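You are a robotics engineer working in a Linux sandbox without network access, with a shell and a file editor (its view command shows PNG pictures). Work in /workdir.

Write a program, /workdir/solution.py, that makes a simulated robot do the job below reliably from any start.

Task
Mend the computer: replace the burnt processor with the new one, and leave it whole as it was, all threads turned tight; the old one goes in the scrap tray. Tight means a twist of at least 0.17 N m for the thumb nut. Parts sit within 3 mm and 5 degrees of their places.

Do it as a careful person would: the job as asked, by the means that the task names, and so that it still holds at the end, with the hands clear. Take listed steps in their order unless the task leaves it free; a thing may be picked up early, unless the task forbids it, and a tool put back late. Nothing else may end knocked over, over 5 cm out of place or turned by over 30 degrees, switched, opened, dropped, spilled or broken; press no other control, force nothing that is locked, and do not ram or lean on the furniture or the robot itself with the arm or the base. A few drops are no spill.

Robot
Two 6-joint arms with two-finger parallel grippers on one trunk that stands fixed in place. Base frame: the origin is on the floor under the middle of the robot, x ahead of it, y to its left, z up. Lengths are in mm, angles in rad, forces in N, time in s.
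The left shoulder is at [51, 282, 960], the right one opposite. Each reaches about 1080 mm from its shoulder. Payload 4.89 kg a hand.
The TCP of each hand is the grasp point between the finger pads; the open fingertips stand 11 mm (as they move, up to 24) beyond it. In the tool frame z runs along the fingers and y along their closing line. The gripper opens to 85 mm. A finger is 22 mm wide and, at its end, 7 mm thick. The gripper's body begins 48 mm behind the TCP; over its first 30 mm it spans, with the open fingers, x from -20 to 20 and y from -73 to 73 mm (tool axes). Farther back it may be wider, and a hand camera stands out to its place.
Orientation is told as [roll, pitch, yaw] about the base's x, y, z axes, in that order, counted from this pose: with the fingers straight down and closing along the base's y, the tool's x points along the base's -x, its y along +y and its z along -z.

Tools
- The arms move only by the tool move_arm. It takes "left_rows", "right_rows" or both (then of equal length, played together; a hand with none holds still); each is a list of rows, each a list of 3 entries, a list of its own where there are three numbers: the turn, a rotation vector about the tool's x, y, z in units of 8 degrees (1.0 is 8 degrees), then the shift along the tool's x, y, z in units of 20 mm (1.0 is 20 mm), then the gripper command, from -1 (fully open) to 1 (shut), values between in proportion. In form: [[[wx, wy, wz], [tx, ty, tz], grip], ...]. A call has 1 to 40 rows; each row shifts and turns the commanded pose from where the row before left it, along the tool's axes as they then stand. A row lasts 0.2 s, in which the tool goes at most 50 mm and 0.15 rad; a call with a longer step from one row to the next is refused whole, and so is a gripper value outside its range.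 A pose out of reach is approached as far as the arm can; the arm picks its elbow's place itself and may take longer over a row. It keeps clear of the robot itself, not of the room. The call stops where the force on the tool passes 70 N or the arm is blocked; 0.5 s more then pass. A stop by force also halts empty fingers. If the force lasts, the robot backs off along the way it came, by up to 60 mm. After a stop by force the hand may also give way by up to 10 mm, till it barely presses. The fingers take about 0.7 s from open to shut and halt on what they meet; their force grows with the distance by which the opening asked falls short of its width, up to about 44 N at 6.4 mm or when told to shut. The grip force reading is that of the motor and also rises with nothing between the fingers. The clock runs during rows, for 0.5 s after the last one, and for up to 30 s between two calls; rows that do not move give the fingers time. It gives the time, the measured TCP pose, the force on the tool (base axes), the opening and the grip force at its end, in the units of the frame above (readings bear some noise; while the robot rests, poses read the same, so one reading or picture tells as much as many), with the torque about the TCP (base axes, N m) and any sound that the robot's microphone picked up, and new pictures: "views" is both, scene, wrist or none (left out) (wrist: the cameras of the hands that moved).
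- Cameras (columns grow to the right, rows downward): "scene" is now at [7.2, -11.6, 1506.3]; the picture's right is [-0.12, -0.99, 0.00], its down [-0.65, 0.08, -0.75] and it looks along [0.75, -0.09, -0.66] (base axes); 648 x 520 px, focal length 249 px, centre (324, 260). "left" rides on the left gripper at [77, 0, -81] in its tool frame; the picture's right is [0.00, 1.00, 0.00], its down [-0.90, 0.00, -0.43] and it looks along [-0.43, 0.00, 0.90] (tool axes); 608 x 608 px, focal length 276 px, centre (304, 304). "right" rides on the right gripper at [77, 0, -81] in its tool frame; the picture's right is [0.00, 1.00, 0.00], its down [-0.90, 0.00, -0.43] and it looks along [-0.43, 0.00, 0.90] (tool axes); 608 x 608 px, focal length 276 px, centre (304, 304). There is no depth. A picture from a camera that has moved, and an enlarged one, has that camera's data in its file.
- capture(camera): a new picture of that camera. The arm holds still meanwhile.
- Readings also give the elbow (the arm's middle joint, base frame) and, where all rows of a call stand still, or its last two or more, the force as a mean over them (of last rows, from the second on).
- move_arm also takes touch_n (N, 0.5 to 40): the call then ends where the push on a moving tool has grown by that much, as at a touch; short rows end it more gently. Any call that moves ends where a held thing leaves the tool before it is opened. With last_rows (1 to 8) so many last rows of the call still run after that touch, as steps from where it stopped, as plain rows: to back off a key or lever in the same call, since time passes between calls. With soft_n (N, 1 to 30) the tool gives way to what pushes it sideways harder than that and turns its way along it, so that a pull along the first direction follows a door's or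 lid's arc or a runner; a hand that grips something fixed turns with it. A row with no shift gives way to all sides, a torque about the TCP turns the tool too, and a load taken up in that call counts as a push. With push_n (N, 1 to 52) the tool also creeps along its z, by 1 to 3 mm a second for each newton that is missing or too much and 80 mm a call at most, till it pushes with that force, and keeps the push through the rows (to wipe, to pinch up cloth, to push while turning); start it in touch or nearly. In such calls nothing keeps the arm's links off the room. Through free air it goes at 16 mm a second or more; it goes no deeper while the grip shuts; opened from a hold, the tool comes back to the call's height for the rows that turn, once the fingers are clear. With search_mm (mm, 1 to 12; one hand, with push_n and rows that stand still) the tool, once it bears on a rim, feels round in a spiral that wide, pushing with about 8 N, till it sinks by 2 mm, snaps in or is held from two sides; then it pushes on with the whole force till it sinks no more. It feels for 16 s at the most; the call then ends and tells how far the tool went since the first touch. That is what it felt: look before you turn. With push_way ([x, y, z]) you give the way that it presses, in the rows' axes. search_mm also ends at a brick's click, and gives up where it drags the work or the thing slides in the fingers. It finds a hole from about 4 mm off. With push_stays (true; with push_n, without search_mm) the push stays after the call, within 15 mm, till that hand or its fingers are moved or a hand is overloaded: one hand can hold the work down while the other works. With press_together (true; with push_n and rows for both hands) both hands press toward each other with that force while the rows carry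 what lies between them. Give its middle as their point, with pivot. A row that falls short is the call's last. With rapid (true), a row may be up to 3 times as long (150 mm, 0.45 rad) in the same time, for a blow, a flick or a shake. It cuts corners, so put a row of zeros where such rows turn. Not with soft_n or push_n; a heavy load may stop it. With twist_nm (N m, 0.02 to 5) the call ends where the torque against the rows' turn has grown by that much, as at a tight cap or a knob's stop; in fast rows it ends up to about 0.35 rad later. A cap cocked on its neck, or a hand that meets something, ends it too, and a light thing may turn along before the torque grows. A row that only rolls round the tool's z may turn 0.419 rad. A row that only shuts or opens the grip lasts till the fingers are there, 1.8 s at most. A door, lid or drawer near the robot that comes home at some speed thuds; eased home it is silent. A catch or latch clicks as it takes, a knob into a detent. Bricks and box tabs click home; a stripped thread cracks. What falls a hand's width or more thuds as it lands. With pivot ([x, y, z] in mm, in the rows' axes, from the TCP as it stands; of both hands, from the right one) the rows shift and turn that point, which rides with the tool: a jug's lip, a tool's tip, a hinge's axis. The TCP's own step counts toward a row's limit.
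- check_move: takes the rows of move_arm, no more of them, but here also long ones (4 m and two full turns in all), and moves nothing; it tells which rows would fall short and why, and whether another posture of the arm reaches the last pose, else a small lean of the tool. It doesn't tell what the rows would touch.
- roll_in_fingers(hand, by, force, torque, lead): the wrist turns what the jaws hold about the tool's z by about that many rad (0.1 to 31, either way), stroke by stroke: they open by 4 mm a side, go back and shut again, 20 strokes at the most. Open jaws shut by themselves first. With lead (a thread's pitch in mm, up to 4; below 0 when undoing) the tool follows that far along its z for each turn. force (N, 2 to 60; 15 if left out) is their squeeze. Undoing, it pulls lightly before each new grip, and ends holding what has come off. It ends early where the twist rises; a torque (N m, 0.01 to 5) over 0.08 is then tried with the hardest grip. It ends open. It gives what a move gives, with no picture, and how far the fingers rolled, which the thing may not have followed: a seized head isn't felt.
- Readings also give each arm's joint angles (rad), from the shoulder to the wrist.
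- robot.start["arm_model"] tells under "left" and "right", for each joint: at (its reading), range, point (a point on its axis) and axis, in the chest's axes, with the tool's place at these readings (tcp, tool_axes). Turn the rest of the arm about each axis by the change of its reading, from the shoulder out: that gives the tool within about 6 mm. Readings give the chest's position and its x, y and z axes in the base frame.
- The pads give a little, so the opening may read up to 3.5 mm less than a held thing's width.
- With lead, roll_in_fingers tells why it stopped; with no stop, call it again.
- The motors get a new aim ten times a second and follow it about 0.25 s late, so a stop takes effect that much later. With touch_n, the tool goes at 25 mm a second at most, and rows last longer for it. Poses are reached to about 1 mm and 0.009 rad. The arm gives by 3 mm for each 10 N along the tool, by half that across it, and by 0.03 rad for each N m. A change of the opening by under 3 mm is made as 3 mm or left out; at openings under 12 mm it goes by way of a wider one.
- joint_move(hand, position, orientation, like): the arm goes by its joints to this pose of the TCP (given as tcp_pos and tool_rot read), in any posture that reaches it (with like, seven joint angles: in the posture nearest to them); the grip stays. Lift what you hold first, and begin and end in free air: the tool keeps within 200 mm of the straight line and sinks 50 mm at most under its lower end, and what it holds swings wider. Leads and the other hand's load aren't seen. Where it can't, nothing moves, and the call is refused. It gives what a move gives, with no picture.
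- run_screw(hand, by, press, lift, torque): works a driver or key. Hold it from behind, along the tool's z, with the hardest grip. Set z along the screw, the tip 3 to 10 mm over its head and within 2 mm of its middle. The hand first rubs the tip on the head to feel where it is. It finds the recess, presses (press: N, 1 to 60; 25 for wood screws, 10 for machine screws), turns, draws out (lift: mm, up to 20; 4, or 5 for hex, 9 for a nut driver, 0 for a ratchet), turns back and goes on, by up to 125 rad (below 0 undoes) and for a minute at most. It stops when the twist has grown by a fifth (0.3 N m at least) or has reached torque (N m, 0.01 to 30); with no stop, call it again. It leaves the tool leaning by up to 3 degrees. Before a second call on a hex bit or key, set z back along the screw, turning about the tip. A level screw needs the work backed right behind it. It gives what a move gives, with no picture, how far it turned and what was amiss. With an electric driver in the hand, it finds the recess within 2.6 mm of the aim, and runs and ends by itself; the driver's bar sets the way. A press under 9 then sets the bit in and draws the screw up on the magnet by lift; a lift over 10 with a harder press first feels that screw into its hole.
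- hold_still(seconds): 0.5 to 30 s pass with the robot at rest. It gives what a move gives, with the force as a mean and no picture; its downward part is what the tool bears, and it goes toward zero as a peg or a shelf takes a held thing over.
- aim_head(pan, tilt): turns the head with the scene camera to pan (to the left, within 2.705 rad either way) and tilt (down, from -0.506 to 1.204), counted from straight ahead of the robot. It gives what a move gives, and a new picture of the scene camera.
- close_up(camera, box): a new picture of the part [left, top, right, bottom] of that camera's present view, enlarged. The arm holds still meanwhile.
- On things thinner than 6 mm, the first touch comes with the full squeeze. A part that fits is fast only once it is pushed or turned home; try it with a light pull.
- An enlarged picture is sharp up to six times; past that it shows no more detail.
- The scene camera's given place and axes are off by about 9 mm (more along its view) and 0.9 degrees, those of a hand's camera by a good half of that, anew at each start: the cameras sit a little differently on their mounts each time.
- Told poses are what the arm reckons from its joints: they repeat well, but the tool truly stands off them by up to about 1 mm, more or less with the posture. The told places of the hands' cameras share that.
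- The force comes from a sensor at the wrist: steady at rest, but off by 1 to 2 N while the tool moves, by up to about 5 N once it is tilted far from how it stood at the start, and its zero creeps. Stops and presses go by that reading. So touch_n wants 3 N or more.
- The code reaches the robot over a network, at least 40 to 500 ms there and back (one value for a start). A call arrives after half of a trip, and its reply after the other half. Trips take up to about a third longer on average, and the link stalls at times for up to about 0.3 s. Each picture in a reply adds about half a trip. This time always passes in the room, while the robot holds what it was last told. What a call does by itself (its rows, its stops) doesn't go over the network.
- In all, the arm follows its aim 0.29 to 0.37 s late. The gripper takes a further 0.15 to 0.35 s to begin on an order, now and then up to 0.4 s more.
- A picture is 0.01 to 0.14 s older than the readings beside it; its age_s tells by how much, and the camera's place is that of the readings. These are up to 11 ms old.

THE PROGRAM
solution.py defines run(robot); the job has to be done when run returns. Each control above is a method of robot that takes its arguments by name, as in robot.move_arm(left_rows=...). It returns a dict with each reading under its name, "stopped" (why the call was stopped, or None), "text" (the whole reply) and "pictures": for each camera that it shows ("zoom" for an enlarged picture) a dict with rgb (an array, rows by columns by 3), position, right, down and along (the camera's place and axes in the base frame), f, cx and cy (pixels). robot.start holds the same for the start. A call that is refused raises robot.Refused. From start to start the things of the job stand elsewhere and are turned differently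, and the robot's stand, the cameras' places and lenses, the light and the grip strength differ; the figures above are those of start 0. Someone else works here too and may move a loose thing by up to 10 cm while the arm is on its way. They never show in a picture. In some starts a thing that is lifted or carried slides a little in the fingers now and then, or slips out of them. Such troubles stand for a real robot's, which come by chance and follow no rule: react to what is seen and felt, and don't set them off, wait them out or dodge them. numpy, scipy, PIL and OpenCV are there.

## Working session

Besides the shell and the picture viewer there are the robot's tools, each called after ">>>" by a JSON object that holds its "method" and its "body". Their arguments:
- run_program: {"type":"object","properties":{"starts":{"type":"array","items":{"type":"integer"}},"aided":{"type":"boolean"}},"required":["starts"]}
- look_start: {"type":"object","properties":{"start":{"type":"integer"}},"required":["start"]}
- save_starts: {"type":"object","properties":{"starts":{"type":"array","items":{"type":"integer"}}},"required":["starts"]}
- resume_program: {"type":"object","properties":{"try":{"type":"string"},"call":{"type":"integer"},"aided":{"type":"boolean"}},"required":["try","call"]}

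Start 0 reads:
t: 0.0
left_tcp_pos: [683.9, 244.1, 1017.5]
left_tool_rot: [0.0, 0.002, 0.0]
left_ft_force: [0.0, 0.0, 0.0]
left_wrist_torque: [0.0, 0.0, 0.0]
left_opening: 85.1
left_grip_force: 0.2
left_joint angles: [0.066, 0.372, 0.0, 1.447, 1.817, 1.571, 0.066]
left_elbow: [214.1, 403.1, 1356.0]
right_tcp_pos: [547.4, -314.1, 1113.9]
right_tool_rot: [-0.002, 0.002, 0.0]
right_ft_force: [0.0, 0.0, 0.0]
right_wrist_torque: [0.0, 0.0, 0.0]
right_opening: 85.1
right_grip_force: 0.0
right_joint angles: [-0.058, -0.024, 0.0, 1.669, 1.642, 1.573, -0.058]
right_elbow: [49.9, -411.9, 1384.9]
chest position: [0.1, -0.0, 960.0]
chest axes: [[1.0, 0.0, 0.0], [0.0, 1.0, 0.0], [0.0, 0.0, 1.0]]
head pan, tilt: [-0.124, 0.717]
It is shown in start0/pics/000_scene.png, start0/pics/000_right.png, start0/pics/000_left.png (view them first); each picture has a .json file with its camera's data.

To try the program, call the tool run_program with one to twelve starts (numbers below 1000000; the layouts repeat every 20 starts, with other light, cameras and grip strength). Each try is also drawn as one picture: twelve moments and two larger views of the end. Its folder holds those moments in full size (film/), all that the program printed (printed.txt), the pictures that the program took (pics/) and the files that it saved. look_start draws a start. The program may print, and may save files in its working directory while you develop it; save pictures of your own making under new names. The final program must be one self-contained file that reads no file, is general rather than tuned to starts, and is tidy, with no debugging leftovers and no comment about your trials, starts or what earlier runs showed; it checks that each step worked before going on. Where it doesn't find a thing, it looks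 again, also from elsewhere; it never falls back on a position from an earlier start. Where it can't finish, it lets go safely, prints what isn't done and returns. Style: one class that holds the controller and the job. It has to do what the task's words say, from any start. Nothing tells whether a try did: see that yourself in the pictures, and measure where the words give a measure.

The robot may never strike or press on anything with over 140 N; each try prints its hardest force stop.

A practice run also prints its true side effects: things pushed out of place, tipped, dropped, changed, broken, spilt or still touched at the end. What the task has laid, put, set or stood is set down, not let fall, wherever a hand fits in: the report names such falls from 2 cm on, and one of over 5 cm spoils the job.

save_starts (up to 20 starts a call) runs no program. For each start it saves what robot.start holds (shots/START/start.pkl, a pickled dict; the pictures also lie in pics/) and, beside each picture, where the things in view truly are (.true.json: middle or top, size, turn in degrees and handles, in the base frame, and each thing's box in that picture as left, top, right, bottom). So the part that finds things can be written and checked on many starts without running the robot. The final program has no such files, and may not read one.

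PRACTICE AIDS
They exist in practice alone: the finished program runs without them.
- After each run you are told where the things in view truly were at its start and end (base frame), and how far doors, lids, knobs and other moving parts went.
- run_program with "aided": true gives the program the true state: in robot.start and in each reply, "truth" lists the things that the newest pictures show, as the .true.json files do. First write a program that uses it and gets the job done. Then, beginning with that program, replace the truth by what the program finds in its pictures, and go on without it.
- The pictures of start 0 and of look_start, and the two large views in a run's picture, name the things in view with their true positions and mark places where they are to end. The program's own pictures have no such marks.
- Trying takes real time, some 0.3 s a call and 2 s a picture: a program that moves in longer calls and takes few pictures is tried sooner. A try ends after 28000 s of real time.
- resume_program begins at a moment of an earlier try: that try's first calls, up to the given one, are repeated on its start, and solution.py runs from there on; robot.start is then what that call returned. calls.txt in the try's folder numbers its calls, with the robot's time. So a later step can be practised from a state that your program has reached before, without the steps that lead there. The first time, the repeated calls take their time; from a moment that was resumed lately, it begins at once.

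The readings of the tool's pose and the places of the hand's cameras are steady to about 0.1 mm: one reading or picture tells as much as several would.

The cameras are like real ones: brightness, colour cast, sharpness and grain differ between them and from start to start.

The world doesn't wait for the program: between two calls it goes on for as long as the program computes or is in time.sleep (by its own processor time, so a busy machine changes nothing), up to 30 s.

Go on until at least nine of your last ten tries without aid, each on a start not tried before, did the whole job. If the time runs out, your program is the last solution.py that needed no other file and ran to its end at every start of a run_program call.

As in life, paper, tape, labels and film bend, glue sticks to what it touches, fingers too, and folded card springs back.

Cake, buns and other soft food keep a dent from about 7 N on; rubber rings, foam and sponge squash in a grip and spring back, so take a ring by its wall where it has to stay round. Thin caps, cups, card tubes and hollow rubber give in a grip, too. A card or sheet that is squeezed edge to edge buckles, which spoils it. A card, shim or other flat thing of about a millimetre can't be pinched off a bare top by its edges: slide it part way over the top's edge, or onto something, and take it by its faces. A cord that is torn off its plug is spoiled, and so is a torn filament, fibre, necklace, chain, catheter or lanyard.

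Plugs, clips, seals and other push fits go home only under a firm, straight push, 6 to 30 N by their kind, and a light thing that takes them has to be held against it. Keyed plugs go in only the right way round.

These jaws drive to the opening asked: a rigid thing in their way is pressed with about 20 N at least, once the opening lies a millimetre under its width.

```bash
cd /workdir; ls -laR . | head -50; for f in start0/pics/*.json; do echo $f; cat $f; echo; done; nproc; free -g; python3 -V
```

```text
.:
total 16
drwxr-xr-x  4 agent agent 4096 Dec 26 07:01 .
drwxr-xr-x 22 root  root  4096 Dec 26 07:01 ..
drwxr-xr-x  2 agent agent 4096 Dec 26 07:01 pics
drwxr-xr-x  3 agent agent 4096 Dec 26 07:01 start0

./pics:
total 8
drwxr-xr-x 2 agent agent 4096 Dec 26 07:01 .
drwxr-xr-x 4 agent agent 4096 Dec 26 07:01 ..

./start0:
total 12
drwxr-xr-x 3 agent agent 4096 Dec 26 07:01 .
drwxr-xr-x 4 agent agent 4096 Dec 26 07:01 ..
drwxr-xr-x 2 agent agent 4096 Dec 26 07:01 pics

./start0/pics:
total 1588
drwxr-xr-x 2 agent agent   4096 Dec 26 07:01 .
drwxr-xr-x 3 agent agent   4096 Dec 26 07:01 ..
-rw-r--r-- 1 agent agent    193 Jan  1  1970 000_left.json
-rw-r--r-- 1 agent agent 544317 Jan  1  1970 000_left.png
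-rw-r--r-- 1 agent agent    196 Jan  1  1970 000_right.json
-rw-r--r-- 1 agent agent 498946 Jan  1  1970 000_right.png
-rw-r--r-- 1 agent agent    194 Jan  1  1970 000_scene.json
-rw-r--r-- 1 agent agent 559280 Jan  1  1970 000_scene.png
start0/pics/000_left.json
{"position": [607.4, 244.9, 1100.2], "right": [0.0012, 1.0, 0.0008], "down": [0.9036, -0.0014, 0.4283], "along": [0.4283, 0.0002, -0.9036], "f": 275.8, "cx": 304.0, "cy": 304.0, "age_s": 0.043}
start0/pics/000_right.json
{"position": [472.0, -313.9, 1194.5], "right": [0.0004, 1.0, -0.0003], "down": [0.9039, -0.0002, 0.4278], "along": [0.4278, -0.0004, -0.9039], "f": 275.8, "cx": 304.0, "cy": 304.0, "age_s": 0.027}
start0/pics/000_scene.json
{"position": [7.2, -11.6, 1506.3], "right": [-0.1233, -0.9924, 0.0], "down": [-0.6524, 0.081, -0.7536], "along": [0.7478, -0.0929, -0.6574], "f": 248.6, "cx": 324.0, "cy": 260.0, "age_s": 0.037}
2
               total        used        free      shared  buff/cache   available
Mem:               3           0           3           0           0           3
Swap:              0           0           0
Python 3.13.15
```

View /workdir/start0/pics/000_scene.png

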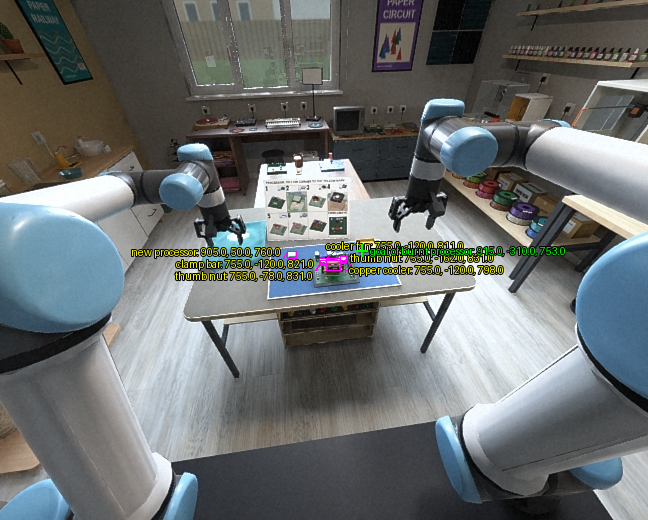

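View /workdir/start0/pics/000_right.png

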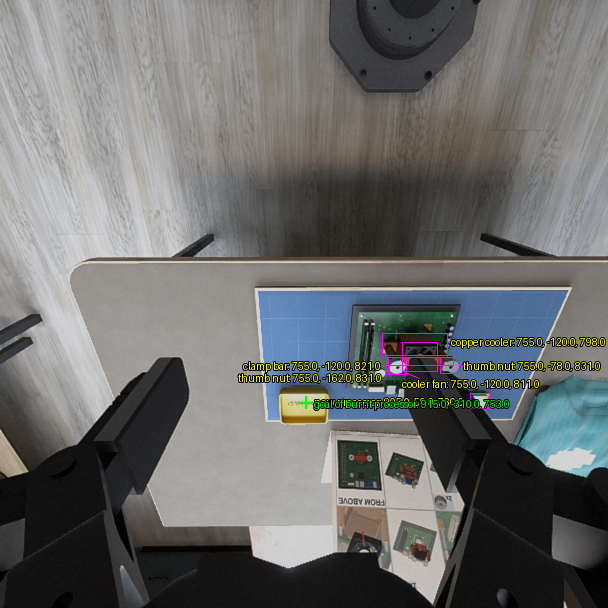

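View /workdir/start0/pics/000_left.png

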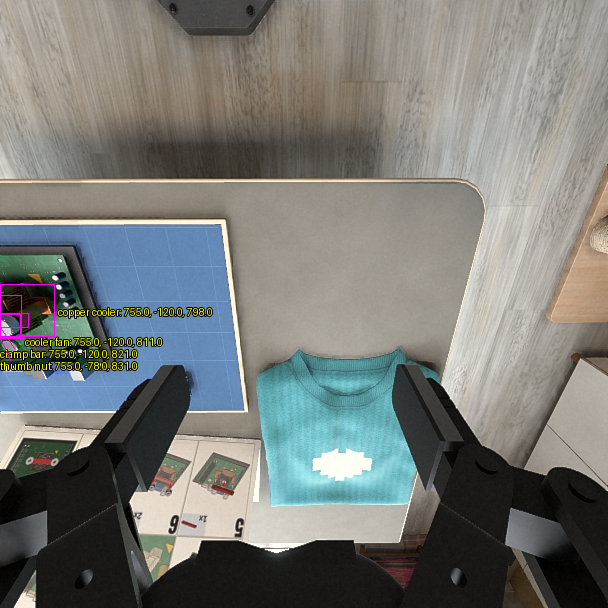

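>>> {"method": "save_starts", "body": {"starts": [0,1,2,3,4,5,6,7,8,9,10,11,12,13,14,15,16,17,18,19]}}

```text
shots/0: start.pkl, pics/000_scene.true.json, pics/000_right.true.json, pics/000_left.true.json
shots/1: start.pkl, pics/000_scene.true.json, pics/000_right.true.json, pics/000_left.true.json
shots/2: start.pkl, pics/000_scene.true.json, pics/000_right.true.json, pics/000_left.true.json
shots/3: start.pkl, pics/000_scene.true.json, pics/000_right.true.json, pics/000_left.true.json
shots/4: start.pkl, pics/000_scene.true.json, pics/000_right.true.json, pics/000_left.true.json
shots/5: start.pkl, pics/000_scene.true.json, pics/000_right.true.json, pics/000_left.true.json
shots/6: start.pkl, pics/000_scene.true.json, pics/000_right.true.json, pics/000_left.true.json
shots/7: start.pkl, pics/000_scene.true.json, pics/000_right.true.json, pics/000_left.true.json
shots/8: start.pkl, pics/000_scene.true.json, pics/000_right.true.json, pics/000_left.true.json
shots/9: start.pkl, pics/000_scene.true.json, pics/000_right.true.json, pics/000_left.true.json
shots/10: start.pkl, pics/000_scene.true.json, pics/000_right.true.json, pics/000_left.true.json
shots/11: start.pkl, pics/000_scene.true.json, pics/000_right.true.json, pics/000_left.true.json
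shots/12: start.pkl, pics/000_scene.true.json, pics/000_right.true.json, pics/000_left.true.json
shots/13: start.pkl, pics/000_scene.true.json, pics/000_right.true.json, pics/000_left.true.json
shots/14: start.pkl, pics/000_scene.true.json, pics/000_right.true.json, pics/000_left.true.json
shots/15: start.pkl, pics/000_scene.true.json, pics/000_right.true.json, pics/000_left.true.json
shots/16: start.pkl, pics/000_scene.true.json, pics/000_right.true.json, pics/000_left.true.json
shots/17: start.pkl, pics/000_scene.true.json, pics/000_right.true.json, pics/000_left.true.json
shots/18: start.pkl, pics/000_scene.true.json, pics/000_right.true.json, pics/000_left.true.json
shots/19: start.pkl, pics/000_scene.true.json, pics/000_right.true.json, pics/000_left.true.json
```

```bash
cd /workdir; ls -R shots/0; cat shots/0/pics/000_scene.true.json; echo; cat shots/0/pics/000_right.true.json; echo; python3 -c "
import pickle
s=pickle.load(open('shots/0/start.pkl','rb'))
for k,v in s.items():
    if k=='pictures':
        for c,p in v.items(): print(c,{a:(b if a!='rgb' else b.shape) for a,b in p.items()})
    else: print(k,repr(v))
"
```

```text
shots/0:
pics
start.pkl

shots/0/pics:
000_left.json
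000_left.png
000_left.true.json
000_right.json
000_right.png
000_right.true.json
000_scene.json
000_scene.png
000_scene.true.json
{"time_s": 0.0, "things": [{"name": "new processor", "centre": [905.0, 50.0, 760.0], "size": [40.0, 40.0, 6.0], "yaw": -90.0, "tilt": 0, "foot_top_z": [757.0, 763.0], "box": [287, 251, 296, 258]}, {"name": "copper cooler", "centre": [755.0, -120.0, 798.0], "size": [100.0, 56.0, 38.0], "yaw": -90.0, "tilt": 0, "foot_top_z": [779.0, 818.0], "box": [321, 263, 345, 275]}, {"name": "cooler fan", "centre": [755.0, -120.0, 811.0], "size": [50.0, 50.0, 12.0], "yaw": -90.0, "tilt": 0, "foot_top_z": [805.0, 817.0], "box": [326, 258, 340, 270]}, {"name": "clamp bar", "centre": [755.0, -120.0, 821.0], "size": [104.0, 16.0, 6.0], "yaw": -90.0, "tilt": 0, "foot_top_z": [818.0, 824.0], "box": [320, 260, 345, 265]}, {"name": "thumb nut", "centre": [755.0, -78.0, 831.0], "size": [25.0, 24.0, 15.0], "yaw": -90.0, "tilt": 0, "foot_top_z": [824.0, 839.0], "box": [319, 258, 326, 264]}, {"name": "thumb nut", "centre": [755.0, -162.0, 831.0], "size": [25.0, 24.0, 15.0], "yaw": -90.0, "tilt": 0, "foot_top_z": [824.0, 839.0], "box": [340, 256, 346, 262]}, {"name": "retro scrap", "top": [915.0, -310.0, 753.0], "size": [94.0, 79.0], "yaw": -90.0}]}
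{"time_s": 0.0, "things": [{"name": "new processor", "centre": [905.0, 50.0, 760.0], "size": [40.0, 40.0, 6.0], "yaw": -90.0, "tilt": 0, "foot_top_z": [757.0, 763.0], "box": [470, 393, 490, 408]}, {"name": "copper cooler", "centre": [755.0, -120.0, 798.0], "size": [100.0, 56.0, 38.0], "yaw": -90.0, "tilt": 0, "foot_top_z": [779.0, 818.0], "box": [382, 333, 447, 357]}, {"name": "cooler fan", "centre": [755.0, -120.0, 811.0], "size": [50.0, 50.0, 12.0], "yaw": -90.0, "tilt": 0, "foot_top_z": [805.0, 817.0], "box": [402, 342, 437, 371]}, {"name": "clamp bar", "centre": [755.0, -120.0, 821.0], "size": [104.0, 16.0, 6.0], "yaw": -90.0, "tilt": 0, "foot_top_z": [818.0, 824.0], "box": [387, 355, 453, 365]}, {"name": "thumb nut", "centre": [755.0, -78.0, 831.0], "size": [25.0, 24.0, 15.0], "yaw": -90.0, "tilt": 0, "foot_top_z": [824.0, 839.0], "box": [440, 357, 459, 373]}, {"name": "thumb nut", "centre": [755.0, -162.0, 831.0], "size": [25.0, 24.0, 15.0], "yaw": -90.0, "tilt": 0, "foot_top_z": [824.0, 839.0], "box": [388, 357, 406, 374]}, {"name": "retro scrap", "top": [915.0, -310.0, 753.0], "size": [94.0, 79.0], "yaw": -90.0}]}
stopped None
text 't: 0.0\nleft_tcp_pos: [683.9, 244.1, 1017.5]\nleft_tool_rot: [0.0, 0.002, 0.0]\nleft_ft_force: [0.0, 0.0, 0.0]\nleft_wrist_torque: [0.0, 0.0, 0.0]\nleft_opening: 85.1\nleft_grip_force: 0.2\nleft_joint angles: [0.066, 0.372, 0.0, 1.447, 1.817, 1.571, 0.066]\nleft_elbow: [214.1, 403.1, 1356.0]\nright_tcp_pos: [547.4, -314.1, 1113.9]\nright_tool_rot: [-0.002, 0.002, 0.0]\nright_ft_force: [0.0, 0.0, 0.0]\nright_wrist_torque: [0.0, 0.0, 0.0]\nright_opening: 85.1\nright_grip_force: 0.0\nright_joint angles: [-0.058, -0.024, 0.0, 1.669, 1.642, 1.573, -0.058]\nright_elbow: [49.9, -411.9, 1384.9]\nchest position: [0.1, -0.0, 960.0]\nchest axes: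 [[1.0, 0.0, 0.0], [0.0, 1.0, 0.0], [0.0, 0.0, 1.0]]\nhead pan, tilt: [-0.124, 0.717]'
t 0.0
left_tcp_pos [683.9, 244.1, 1017.5]
left_tool_rot [0.0, 0.002, 0.0]
left_ft_force [0.0, 0.0, 0.0]
left_wrist_torque [0.0, 0.0, 0.0]
left_opening 85.1
left_grip_force 0.2
left_joint angles [0.066, 0.372, 0.0, 1.447, 1.817, 1.571, 0.066]
left_elbow [214.1, 403.1, 1356.0]
right_tcp_pos [547.4, -314.1, 1113.9]
right_tool_rot [-0.002, 0.002, 0.0]
right_ft_force [0.0, 0.0, 0.0]
right_wrist_torque [0.0, 0.0, 0.0]
right_opening 85.1
right_grip_force 0.0
right_joint angles [-0.058, -0.024, 0.0, 1.669, 1.642, 1.573, -0.058]
right_elbow [49.9, -411.9, 1384.9]
chest position [0.1, -0.0, 960.0]
chest axes [[1.0, 0.0, 0.0], [0.0, 1.0, 0.0], [0.0, 0.0, 1.0]]
head pan, tilt [-0.124, 0.717]
scene {'position': array([   7.2,  -11.6, 1506.3]), 'right': array([-0.1233, -0.9924,  0.    ]), 'down': array([-0.6524,  0.081 , -0.7536]), 'along': array([ 0.7478, -0.0929, -0.6574]), 'f': 248.6, 'cx': 324.0, 'cy': 260.0, 'age_s': 0.037, 'rgb': (520, 648, 3)}
right {'position': array([ 472. , -313.9, 1194.5]), 'right': array([ 4.e-04,  1.e+00, -3.e-04]), 'down': array([ 9.039e-01, -2.000e-04,  4.278e-01]), 'along': array([ 4.278e-01, -4.000e-04, -9.039e-01]), 'f': 275.8, 'cx': 304.0, 'cy': 304.0, 'age_s': 0.027, 'rgb': (608, 608, 3)}
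left {'position': array([ 607.4,  244.9, 1100.2]), 'right': array([1.2e-03, 1.0e+00, 8.0e-04]), 'down': array([ 0.9036, -0.0014,  0.4283]), 'along': array([ 4.283e-01,  2.000e-04, -9.036e-01]), 'f': 275.8, 'cx': 304.0, 'cy': 304.0, 'age_s': 0.043, 'rgb': (608, 608, 3)}
arm_model {'left': {'at': [0.06667, 0.37193, 0.0, 1.44653, 1.81724, 1.57045, 0.0665], 'range': [[-2.96706, 2.96706], [-1.65806, 1.95477], [0.0, 0.0], [0.03491, 2.86234], [-1.15192, 4.76475], [-2.96706, 2.96706], [-3.05433, 3.05433]], 'point': [[60.0, 420.0, 0.0], [50.8, 282.3, 0.0], [50.8, 282.3, 0.0], [213.6, 402.7, 395.9], [592.8, 377.4, 299.8], [584.4, 250.7, 299.8], [684.0, 244.0, 199.7]], 'axis': [[0.0, 0.0, -1.0], [0.0666, 0.9978, 0.0], [0.0, 0.0, 0.0], [0.0666, 0.9978, 0.0], [-0.0666, -0.9978, 0.0], [0.9978, -0.0666, -0.0013], [0.0013, 0.0003, 1.0]], 'slides': [False, False, False, False, False, False, False], 'tcp': [683.8, 244.0, 57.7], 'tool_axes': [[-1.0, 0.0002, 0.0013], [0.0002, 1.0, -0.0003], [-0.0013, -0.0003, -1.0]]}, 'right': {'at': [-0.05707, -0.02391, 0.0, 1.66819, 1.64288, 1.57219, -0.05777], 'range': [[-2.96706, 2.96706], [-1.65806, 1.95477], [0.0, 0.0], [0.03491, 2.86234], [-1.15192, 4.76475], [-2.96706, 2.96706], [-3.05433, 3.05433]], 'point': [[60.0, -420.0, 0.0], [67.9, -282.2, 0.0], [67.9, -282.2, 0.0], [50.3, -412.4, 424.9], [440.6, -434.8, 396.1], [447.8, -308.0, 396.1], [547.5, -313.8, 295.9]], 'axis': [[0.0, 0.0, 1.0], [0.0571, 0.9984, 0.0], [0.0, 0.0, 0.0], [0.0571, 0.9984, 0.0], [-0.0571, -0.9984, 0.0], [-0.9984, 0.0571, 0.0015], [-0.0016, -0.0013, -1.0]], 'slides': [False, False, False, False, False, False, False], 'tcp': [547.3, -314.0, 153.9], 'tool_axes': [[-1.0, -0.0006, 0.0016], [-0.0006, 1.0, -0.0013], [-0.0016, -0.0013, -1.0]]}}
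```

```bash
cd /workdir; python3 -c "
import pickle,json
for i in range(20):
    s=pickle.load(open(f'shots/{i}/start.pkl','rb'))
    print(i, s['left_tcp_pos'], s['left_tool_rot'], s['right_tcp_pos'], s['right_tool_rot'], s['chest position'], s['head pan, tilt'], s['pictures']['scene']['f'], s['pictures']['left']['f'],s['pictures']['right']['f'])
    seen=set()
    for c in ['scene','left','right']:
        for t in json.load(open(f'shots/{i}/pics/000_{c}.true.json'))['things']:
            k=(t['name'],tuple(t.get('centre',t.get('top'))))
            if k in seen: continue
            seen.add(k)
            print('    ',t['name'],t.get('centre',t.get('top')),t['size'],t['yaw'],t.get('foot_top_z'))
"
python3 -c "
from PIL import Image
im=Image.new('RGB',(5*400,4*300))
for i in range(20):
    a=Image.open(f'/workdir/shots/{i}/pics/000_scene.png').crop((224,165,424,315)).resize((400,300),Image.LANCZOS)
    im.paste(a,((i%5)*400,(i//5)*300))
im.save('/tmp/all.png')
"
```

```text
0 [683.9, 244.1, 1017.5] [0.0, 0.002, 0.0] [547.4, -314.1, 1113.9] [-0.002, 0.002, 0.0] [0.1, -0.0, 960.0] [-0.124, 0.717] 248.6 275.8 275.8
     new processor [905.0, 50.0, 760.0] [40.0, 40.0, 6.0] -90.0 [757.0, 763.0]
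     copper cooler [755.0, -120.0, 798.0] [100.0, 56.0, 38.0] -90.0 [779.0, 818.0]
     cooler fan [755.0, -120.0, 811.0] [50.0, 50.0, 12.0] -90.0 [805.0, 817.0]
     clamp bar [755.0, -120.0, 821.0] [104.0, 16.0, 6.0] -90.0 [818.0, 824.0]
     thumb nut [755.0, -78.0, 831.0] [25.0, 24.0, 15.0] -90.0 [824.0, 839.0]
     thumb nut [755.0, -162.0, 831.0] [25.0, 24.0, 15.0] -90.0 [824.0, 839.0]
     retro scrap [915.0, -310.0, 753.0] [94.0, 79.0] -90.0 None
1 [598.2, 209.3, 1009.9] [0.0, 0.0, 0.0] [581.9, -252.4, 1058.7] [0.0, 0.0, 0.0] [0.0, -0.0, 960.0] [0.033, 0.747] 250.5 275.8 275.8
     new processor [905.0, 150.0, 760.0] [40.0, 40.0, 6.0] -90.0 [757.0, 763.0]
     copper cooler [755.0, -20.0, 798.0] [100.0, 56.0, 38.0] -90.0 [779.0, 818.0]
     cooler fan [755.0, -20.0, 811.0] [50.0, 50.0, 12.0] -90.0 [805.0, 817.0]
     clamp bar [755.0, -20.0, 821.0] [104.0, 16.0, 6.0] -90.0 [818.0, 824.0]
     thumb nut [755.0, 22.0, 831.0] [25.0, 24.0, 15.0] -90.0 [824.0, 839.0]
     thumb nut [755.0, -62.0, 831.0] [25.0, 24.0, 15.0] -90.0 [824.0, 839.0]
     retro scrap [915.0, -210.0, 753.0] [94.0, 79.0] -90.0 None
     computer mainboard [780.0, -30.0, 791.0] [190.0, 190.0, 85.0] -90.0 [749.0, 834.0]
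     computer work board [815.0, -20.0, 748.0] [550.0, 320.0, 17.0] -90.0 [740.0, 757.0]
2 [516.1, 218.3, 1112.3] [0.002, 0.0, 0.0] [660.7, -276.9, 1081.9] [0.0, 0.0, 0.002] [0.0, -0.0, 960.1] [0.131, 0.71] 334.0 275.8 275.8
     new processor [905.0, 150.0, 760.0] [40.0, 40.0, 6.0] -90.0 [757.0, 763.0]
     copper cooler [755.0, -20.0, 798.0] [100.0, 56.0, 38.0] -90.0 [779.0, 818.0]
     cooler fan [755.0, -20.0, 811.0] [50.0, 50.0, 12.0] -90.0 [805.0, 817.0]
     clamp bar [755.0, -20.0, 821.0] [104.0, 16.0, 6.0] -90.0 [818.0, 824.0]
     thumb nut [755.0, 22.0, 831.0] [25.0, 24.0, 15.0] -90.0 [824.0, 839.0]
     thumb nut [755.0, -62.0, 831.0] [25.0, 24.0, 15.0] -90.0 [824.0, 839.0]
     retro scrap [915.0, -210.0, 753.0] [94.0, 79.0] -90.0 None
     scrap tray [915.0, -210.0, 760.0] [100.0, 85.0, 22.0] -90.0 [749.0, 771.0]
     computer mainboard [780.0, -30.0, 791.0] [190.0, 190.0, 85.0] -90.0 [749.0, 834.0]
3 [633.9, 240.5, 1096.1] [0.0, 0.0, 0.0] [571.2, -325.4, 1087.6] [0.0, 0.0, 0.0] [0.1, 0.2, 960.0] [-0.131, 0.717] 307.8 275.8 275.8
     new processor [905.0, 150.0, 760.0] [40.0, 40.0, 6.0] -90.0 [757.0, 763.0]
     copper cooler [755.0, -20.0, 798.0] [100.0, 56.0, 38.0] -90.0 [779.0, 818.0]
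     cooler fan [755.0, -20.0, 811.0] [50.0, 50.0, 12.0] -90.0 [805.0, 817.0]
     clamp bar [755.0, -20.0, 821.0] [104.0, 16.0, 6.0] -90.0 [818.0, 824.0]
     thumb nut [755.0, 22.0, 831.0] [25.0, 24.0, 15.0] -90.0 [824.0, 839.0]
     thumb nut [755.0, -62.0, 831.0] [25.0, 24.0, 15.0] -90.0 [824.0, 839.0]
     retro scrap [915.0, -210.0, 753.0] [94.0, 79.0] -90.0 None
4 [527.9, 188.2, 1028.4] [0.0, 0.0, 0.0] [526.1, -192.9, 1019.9] [0.0, 0.0, 0.0] [0.0, -0.0, 960.1] [-0.234, 0.525] 277.9 275.8 275.8
     new processor [955.0, 200.0, 760.0] [40.0, 40.0, 6.0] -90.0 [757.0, 763.0]
     copper cooler [805.0, 30.0, 798.0] [100.0, 56.0, 38.0] -90.0 [779.0, 818.0]
     cooler fan [805.0, 30.0, 811.0] [50.0, 50.0, 12.0] -90.0 [805.0, 817.0]
     clamp bar [805.0, 30.0, 821.0] [104.0, 16.0, 6.0] -90.0 [818.0, 824.0]
     thumb nut [805.0, 72.0, 831.0] [25.0, 24.0, 15.0] -90.0 [824.0, 839.0]
     thumb nut [805.0, -12.0, 831.0] [25.0, 24.0, 15.0] -90.0 [824.0, 839.0]
     retro scrap [965.0, -160.0, 753.0] [94.0, 79.0] -90.0 None
     computer mainboard [830.0, 20.0, 791.0] [190.0, 190.0, 85.0] -90.0 [749.0, 834.0]
5 [679.8, 427.5, 1089.2] [0.0, -0.001, -0.002] [662.3, -208.6, 1058.2] [0.0, 0.0, 0.0] [-0.0, -0.1, 960.0] [0.063, 0.728] 273.2 275.8 275.8
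     new processor [905.0, 250.0, 760.0] [40.0, 40.0, 6.0] -90.0 [757.0, 763.0]
     copper cooler [755.0, 80.0, 798.0] [100.0, 56.0, 38.0] -90.0 [779.0, 818.0]
     cooler fan [755.0, 80.0, 811.0] [50.0, 50.0, 12.0] -90.0 [805.0, 817.0]
     clamp bar [755.0, 80.0, 821.0] [104.0, 16.0, 6.0] -90.0 [818.0, 824.0]
     thumb nut [755.0, 122.0, 831.0] [25.0, 24.0, 15.0] -90.0 [824.0, 839.0]
     thumb nut [755.0, 38.0, 831.0] [25.0, 24.0, 15.0] -90.0 [824.0, 839.0]
     retro scrap [915.0, -110.0, 753.0] [94.0, 79.0] -90.0 None
     scrap tray [915.0, -110.0, 760.0] [100.0, 85.0, 22.0] -90.0 [749.0, 771.0]
     computer mainboard [780.0, 70.0, 791.0] [190.0, 190.0, 85.0] -90.0 [749.0, 834.0]
6 [534.0, 170.3, 1087.7] [0.0, -0.002, 0.0] [707.1, -384.3, 1043.9] [-0.002, 0.0, 0.0] [0.0, -0.0, 960.2] [-0.058, 0.569] 277.2 275.8 275.8
     new processor [905.0, 150.0, 760.0] [40.0, 40.0, 6.0] -90.0 [757.0, 763.0]
     copper cooler [755.0, -20.0, 798.0] [100.0, 56.0, 38.0] -90.0 [779.0, 818.0]
     cooler fan [755.0, -20.0, 811.0] [50.0, 50.0, 12.0] -90.0 [805.0, 817.0]
     clamp bar [755.0, -20.0, 821.0] [104.0, 16.0, 6.0] -90.0 [818.0, 824.0]
     thumb nut [755.0, 22.0, 831.0] [25.0, 24.0, 15.0] -90.0 [824.0, 839.0]
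     thumb nut [755.0, -62.0, 831.0] [25.0, 24.0, 15.0] -90.0 [824.0, 839.0]
     retro scrap [915.0, -210.0, 753.0] [94.0, 79.0] -90.0 None
     scrap tray [915.0, -210.0, 760.0] [100.0, 85.0, 22.0] -90.0 [749.0, 771.0]
7 [614.6, 305.2, 1096.1] [0.0, 0.0, 0.0] [643.7, -296.1, 1111.6] [0.0, 0.0, 0.0] [-0.2, -0.2, 960.0] [0.124, 0.686] 276.5 275.8 275.8
     new processor [905.0, 200.0, 760.0] [40.0, 40.0, 6.0] -90.0 [757.0, 763.0]
     copper cooler [755.0, 30.0, 798.0] [100.0, 56.0, 38.0] -90.0 [779.0, 818.0]
     cooler fan [755.0, 30.0, 811.0] [50.0, 50.0, 12.0] -90.0 [805.0, 817.0]
     clamp bar [755.0, 30.0, 821.0] [104.0, 16.0, 6.0] -90.0 [818.0, 824.0]
     thumb nut [755.0, 72.0, 831.0] [25.0, 24.0, 15.0] -90.0 [824.0, 839.0]
     thumb nut [755.0, -12.0, 831.0] [25.0, 24.0, 15.0] -90.0 [824.0, 839.0]
     retro scrap [915.0, -160.0, 753.0] [94.0, 79.0] -90.0 None
8 [658.3, 194.7, 1041.0] [0.0, 0.0, 0.0] [603.6, -319.8, 1073.8] [0.0, 0.0, 0.0] [0.0, -0.1, 960.2] [-0.024, 0.73] 249.0 275.8 275.8
     new processor [905.0, 150.0, 760.0] [40.0, 40.0, 6.0] -90.0 [757.0, 763.0]
     copper cooler [755.0, -20.0, 798.0] [100.0, 56.0, 38.0] -90.0 [779.0, 818.0]
     cooler fan [755.0, -20.0, 811.0] [50.0, 50.0, 12.0] -90.0 [805.0, 817.0]
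     clamp bar [755.0, -20.0, 821.0] [104.0, 16.0, 6.0] -90.0 [818.0, 824.0]
     thumb nut [755.0, 22.0, 831.0] [25.0, 24.0, 15.0] -90.0 [824.0, 839.0]
     thumb nut [755.0, -62.0, 831.0] [25.0, 24.0, 15.0] -90.0 [824.0, 839.0]
     retro scrap [915.0, -210.0, 753.0] [94.0, 79.0] -90.0 None
     computer mainboard [780.0, -30.0, 791.0] [190.0, 190.0, 85.0] -90.0 [749.0, 834.0]
     computer work board [815.0, -20.0, 748.0] [550.0, 320.0, 17.0] -90.0 [740.0, 757.0]
9 [622.8, 211.2, 1092.0] [0.0, -0.001, 0.002] [596.4, -293.3, 1088.1] [0.0, 0.0, 0.0] [0.0, 0.1, 960.0] [-0.302, 0.642] 255.2 275.8 275.8
     new processor [905.0, 100.0, 760.0] [40.0, 40.0, 6.0] -90.0 [757.0, 763.0]
     copper cooler [755.0, -70.0, 798.0] [100.0, 56.0, 38.0] -90.0 [779.0, 818.0]
     cooler fan [755.0, -70.0, 811.0] [50.0, 50.0, 12.0] -90.0 [805.0, 817.0]
     clamp bar [755.0, -70.0, 821.0] [104.0, 16.0, 6.0] -90.0 [818.0, 824.0]
     thumb nut [755.0, -28.0, 831.0] [25.0, 24.0, 15.0] -90.0 [824.0, 839.0]
     thumb nut [755.0, -112.0, 831.0] [25.0, 24.0, 15.0] -90.0 [824.0, 839.0]
     retro scrap [915.0, -260.0, 753.0] [94.0, 79.0] -90.0 None
     computer mainboard [780.0, -80.0, 791.0] [190.0, 190.0, 85.0] -90.0 [749.0, 834.0]
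10 [610.1, 236.9, 1094.5] [0.0, 0.0, 0.002] [585.3, -269.8, 1023.4] [0.0, 0.0, 0.0] [0.1, 0.1, 959.8] [-0.127, 0.553] 253.3 275.8 275.8
     new processor [955.0, 200.0, 760.0] [40.0, 40.0, 6.0] -90.0 [757.0, 763.0]
     copper cooler [805.0, 30.0, 798.0] [100.0, 56.0, 38.0] -90.0 [779.0, 818.0]
     cooler fan [805.0, 30.0, 811.0] [50.0, 50.0, 12.0] -90.0 [805.0, 817.0]
     clamp bar [805.0, 30.0, 821.0] [104.0, 16.0, 6.0] -90.0 [818.0, 824.0]
     thumb nut [805.0, 72.0, 831.0] [25.0, 24.0, 15.0] -90.0 [824.0, 839.0]
     thumb nut [805.0, -12.0, 831.0] [25.0, 24.0, 15.0] -90.0 [824.0, 839.0]
     retro scrap [965.0, -160.0, 753.0] [94.0, 79.0] -90.0 None
11 [585.4, 326.3, 1047.9] [0.0, 0.0, 0.001] [609.4, -194.7, 1068.1] [0.0, 0.002, 0.0] [-0.2, 0.2, 960.1] [0.005, 0.703] 263.7 275.8 275.8
     new processor [955.0, 200.0, 760.0] [40.0, 40.0, 6.0] -90.0 [757.0, 763.0]
     copper cooler [805.0, 30.0, 798.0] [100.0, 56.0, 38.0] -90.0 [779.0, 818.0]
     cooler fan [805.0, 30.0, 811.0] [50.0, 50.0, 12.0] -90.0 [805.0, 817.0]
     clamp bar [805.0, 30.0, 821.0] [104.0, 16.0, 6.0] -90.0 [818.0, 824.0]
     thumb nut [805.0, 72.0, 831.0] [25.0, 24.0, 15.0] -90.0 [824.0, 839.0]
     thumb nut [805.0, -12.0, 831.0] [25.0, 24.0, 15.0] -90.0 [824.0, 839.0]
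     retro scrap [965.0, -160.0, 753.0] [94.0, 79.0] -90.0 None
     computer mainboard [830.0, 20.0, 791.0] [190.0, 190.0, 85.0] -90.0 [749.0, 834.0]
12 [529.0, 183.8, 1053.6] [-0.002, 0.0, 0.0] [643.2, -405.2, 1011.0] [0.004, -0.002, -0.002] [0.0, -0.2, 960.0] [0.042, 0.496] 255.9 275.8 275.8
     new processor [905.0, 100.0, 760.0] [40.0, 40.0, 6.0] -90.0 [757.0, 763.0]
     copper cooler [755.0, -70.0, 798.0] [100.0, 56.0, 38.0] -90.0 [779.0, 818.0]
     cooler fan [755.0, -70.0, 811.0] [50.0, 50.0, 12.0] -90.0 [805.0, 817.0]
     clamp bar [755.0, -70.0, 821.0] [104.0, 16.0, 6.0] -90.0 [818.0, 824.0]
     thumb nut [755.0, -28.0, 831.0] [25.0, 24.0, 15.0] -90.0 [824.0, 839.0]
     thumb nut [755.0, -112.0, 831.0] [25.0, 24.0, 15.0] -90.0 [824.0, 839.0]
     retro scrap [915.0, -260.0, 753.0] [94.0, 79.0] -90.0 None
     scrap tray [915.0, -260.0, 760.0] [100.0, 85.0, 22.0] -90.0 [749.0, 771.0]
     computer mainboard [780.0, -80.0, 791.0] [190.0, 190.0, 85.0] -90.0 [749.0, 834.0]
13 [502.5, 248.4, 1111.3] [0.0, 0.0, 0.0] [604.9, -214.9, 1055.1] [0.0, 0.0, 0.0] [-0.1, 0.2, 960.1] [-0.112, 0.73] 259.5 275.8 275.8
     new processor [905.0, 150.0, 760.0] [40.0, 40.0, 6.0] -90.0 [757.0, 763.0]
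     copper cooler [755.0, -20.0, 798.0] [100.0, 56.0, 38.0] -90.0 [779.0, 818.0]
     cooler fan [755.0, -20.0, 811.0] [50.0, 50.0, 12.0] -90.0 [805.0, 817.0]
     clamp bar [755.0, -20.0, 821.0] [104.0, 16.0, 6.0] -90.0 [818.0, 824.0]
     thumb nut [755.0, 22.0, 831.0] [25.0, 24.0, 15.0] -90.0 [824.0, 839.0]
     thumb nut [755.0, -62.0, 831.0] [25.0, 24.0, 15.0] -90.0 [824.0, 839.0]
     retro scrap [915.0, -210.0, 753.0] [94.0, 79.0] -90.0 None
     computer mainboard [780.0, -30.0, 791.0] [190.0, 190.0, 85.0] -90.0 [749.0, 834.0]
     computer work board [815.0, -20.0, 748.0] [550.0, 320.0, 17.0] -90.0 [740.0, 757.0]
     scrap tray [915.0, -210.0, 760.0] [100.0, 85.0, 22.0] -90.0 [749.0, 771.0]
14 [556.6, 210.9, 1040.2] [0.0, 0.0, 0.0] [587.9, -184.3, 1083.9] [0.0, 0.0, 0.0] [0.1, 0.0, 959.9] [-0.052, 0.766] 325.5 275.8 275.8
     new processor [905.0, 200.0, 760.0] [40.0, 40.0, 6.0] -90.0 [757.0, 763.0]
     copper cooler [755.0, 30.0, 798.0] [100.0, 56.0, 38.0] -90.0 [779.0, 818.0]
     cooler fan [755.0, 30.0, 811.0] [50.0, 50.0, 12.0] -90.0 [805.0, 817.0]
     clamp bar [755.0, 30.0, 821.0] [104.0, 16.0, 6.0] -90.0 [818.0, 824.0]
     thumb nut [755.0, 72.0, 831.0] [25.0, 24.0, 15.0] -90.0 [824.0, 839.0]
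     thumb nut [755.0, -12.0, 831.0] [25.0, 24.0, 15.0] -90.0 [824.0, 839.0]
     retro scrap [915.0, -160.0, 753.0] [94.0, 79.0] -90.0 None
     computer mainboard [780.0, 20.0, 791.0] [190.0, 190.0, 85.0] -90.0 [749.0, 834.0]
     computer work board [815.0, 30.0, 748.0] [550.0, 320.0, 17.0] -90.0 [740.0, 757.0]
15 [534.1, 167.4, 1083.9] [0.0, 0.002, -0.002] [695.9, -338.5, 1049.9] [0.0, 0.0, 0.0] [-0.1, 0.0, 960.2] [-0.412, 0.579] 243.1 275.8 275.8
     new processor [905.0, 50.0, 760.0] [40.0, 40.0, 6.0] -90.0 [757.0, 763.0]
     copper cooler [755.0, -120.0, 798.0] [100.0, 56.0, 38.0] -90.0 [779.0, 818.0]
     cooler fan [755.0, -120.0, 811.0] [50.0, 50.0, 12.0] -90.0 [805.0, 817.0]
     clamp bar [755.0, -120.0, 821.0] [104.0, 16.0, 6.0] -90.0 [818.0, 824.0]
     thumb nut [755.0, -78.0, 831.0] [25.0, 24.0, 15.0] -90.0 [824.0, 839.0]
     thumb nut [755.0, -162.0, 831.0] [25.0, 24.0, 15.0] -90.0 [824.0, 839.0]
     retro scrap [915.0, -310.0, 753.0] [94.0, 79.0] -90.0 None
     computer mainboard [780.0, -130.0, 791.0] [190.0, 190.0, 85.0] -90.0 [749.0, 834.0]
     scrap tray [915.0, -310.0, 760.0] [100.0, 85.0, 22.0] -90.0 [749.0, 771.0]
     computer work board [815.0, -120.0, 748.0] [550.0, 320.0, 17.0] -90.0 [740.0, 757.0]
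16 [536.7, 161.8, 1057.5] [0.0, 0.0, 0.0] [502.8, -247.4, 1056.1] [0.0, 0.0, 0.0] [0.2, -0.0, 960.0] [-0.091, 0.757] 336.9 275.8 275.8
     new processor [905.0, 50.0, 760.0] [40.0, 40.0, 6.0] -90.0 [757.0, 763.0]
     copper cooler [755.0, -120.0, 798.0] [100.0, 56.0, 38.0] -90.0 [779.0, 818.0]
     cooler fan [755.0, -120.0, 811.0] [50.0, 50.0, 12.0] -90.0 [805.0, 817.0]
     clamp bar [755.0, -120.0, 821.0] [104.0, 16.0, 6.0] -90.0 [818.0, 824.0]
     thumb nut [755.0, -78.0, 831.0] [25.0, 24.0, 15.0] -90.0 [824.0, 839.0]
     thumb nut [755.0, -162.0, 831.0] [25.0, 24.0, 15.0] -90.0 [824.0, 839.0]
     retro scrap [915.0, -310.0, 753.0] [94.0, 79.0] -90.0 None
     computer mainboard [780.0, -130.0, 791.0] [190.0, 190.0, 85.0] -90.0 [749.0, 834.0]
17 [680.7, 307.8, 1065.8] [0.0, 0.0, -0.002] [512.7, -227.7, 1075.8] [0.0, -0.002, 0.0] [-0.1, 0.1, 960.0] [0.01, 0.719] 295.7 275.8 275.8
     new processor [905.0, 150.0, 760.0] [40.0, 40.0, 6.0] -90.0 [757.0, 763.0]
     copper cooler [755.0, -20.0, 798.0] [100.0, 56.0, 38.0] -90.0 [779.0, 818.0]
     cooler fan [755.0, -20.0, 811.0] [50.0, 50.0, 12.0] -90.0 [805.0, 817.0]
     clamp bar [755.0, -20.0, 821.0] [104.0, 16.0, 6.0] -90.0 [818.0, 824.0]
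     thumb nut [755.0, 22.0, 831.0] [25.0, 24.0, 15.0] -90.0 [824.0, 839.0]
     thumb nut [755.0, -62.0, 831.0] [25.0, 24.0, 15.0] -90.0 [824.0, 839.0]
     retro scrap [915.0, -210.0, 753.0] [94.0, 79.0] -90.0 None
18 [524.9, 196.0, 1101.5] [0.0, 0.0, 0.0] [602.1, -270.7, 1059.1] [0.0, 0.0, 0.0] [0.0, -0.0, 960.1] [0.082, 0.819] 327.0 275.8 275.8
     new processor [905.0, 150.0, 760.0] [40.0, 40.0, 6.0] -90.0 [757.0, 763.0]
     copper cooler [755.0, -20.0, 798.0] [100.0, 56.0, 38.0] -90.0 [779.0, 818.0]
     cooler fan [755.0, -20.0, 811.0] [50.0, 50.0, 12.0] -90.0 [805.0, 817.0]
     clamp bar [755.0, -20.0, 821.0] [104.0, 16.0, 6.0] -90.0 [818.0, 824.0]
     thumb nut [755.0, 22.0, 831.0] [25.0, 24.0, 15.0] -90.0 [824.0, 839.0]
     thumb nut [755.0, -62.0, 831.0] [25.0, 24.0, 15.0] -90.0 [824.0, 839.0]
     retro scrap [915.0, -210.0, 753.0] [94.0, 79.0] -90.0 None
     computer mainboard [780.0, -30.0, 791.0] [190.0, 190.0, 85.0] -90.0 [749.0, 834.0]
     scrap tray [915.0, -210.0, 760.0] [100.0, 85.0, 22.0] -90.0 [749.0, 771.0]
19 [660.8, 311.5, 1055.7] [0.0, 0.0, 0.0] [676.3, -309.4, 1067.9] [0.0, 0.0, 0.0] [0.0, 0.1, 960.1] [-0.124, 0.621] 328.6 275.8 275.8
     new processor [905.0, 150.0, 760.0] [40.0, 40.0, 6.0] -90.0 [757.0, 763.0]
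     copper cooler [755.0, -20.0, 798.0] [100.0, 56.0, 38.0] -90.0 [779.0, 818.0]
     cooler fan [755.0, -20.0, 811.0] [50.0, 50.0, 12.0] -90.0 [805.0, 817.0]
     clamp bar [755.0, -20.0, 821.0] [104.0, 16.0, 6.0] -90.0 [818.0, 824.0]
     thumb nut [755.0, 22.0, 831.0] [25.0, 24.0, 15.0] -90.0 [824.0, 839.0]
     thumb nut [755.0, -62.0, 831.0] [25.0, 24.0, 15.0] -90.0 [824.0, 839.0]
     retro scrap [915.0, -210.0, 753.0] [94.0, 79.0] -90.0 None
     scrap tray [915.0, -210.0, 760.0] [100.0, 85.0, 22.0] -90.0 [749.0, 771.0]
     computer mainboard [780.0, -30.0, 791.0] [190.0, 190.0, 85.0] -90.0 [749.0, 834.0]
```

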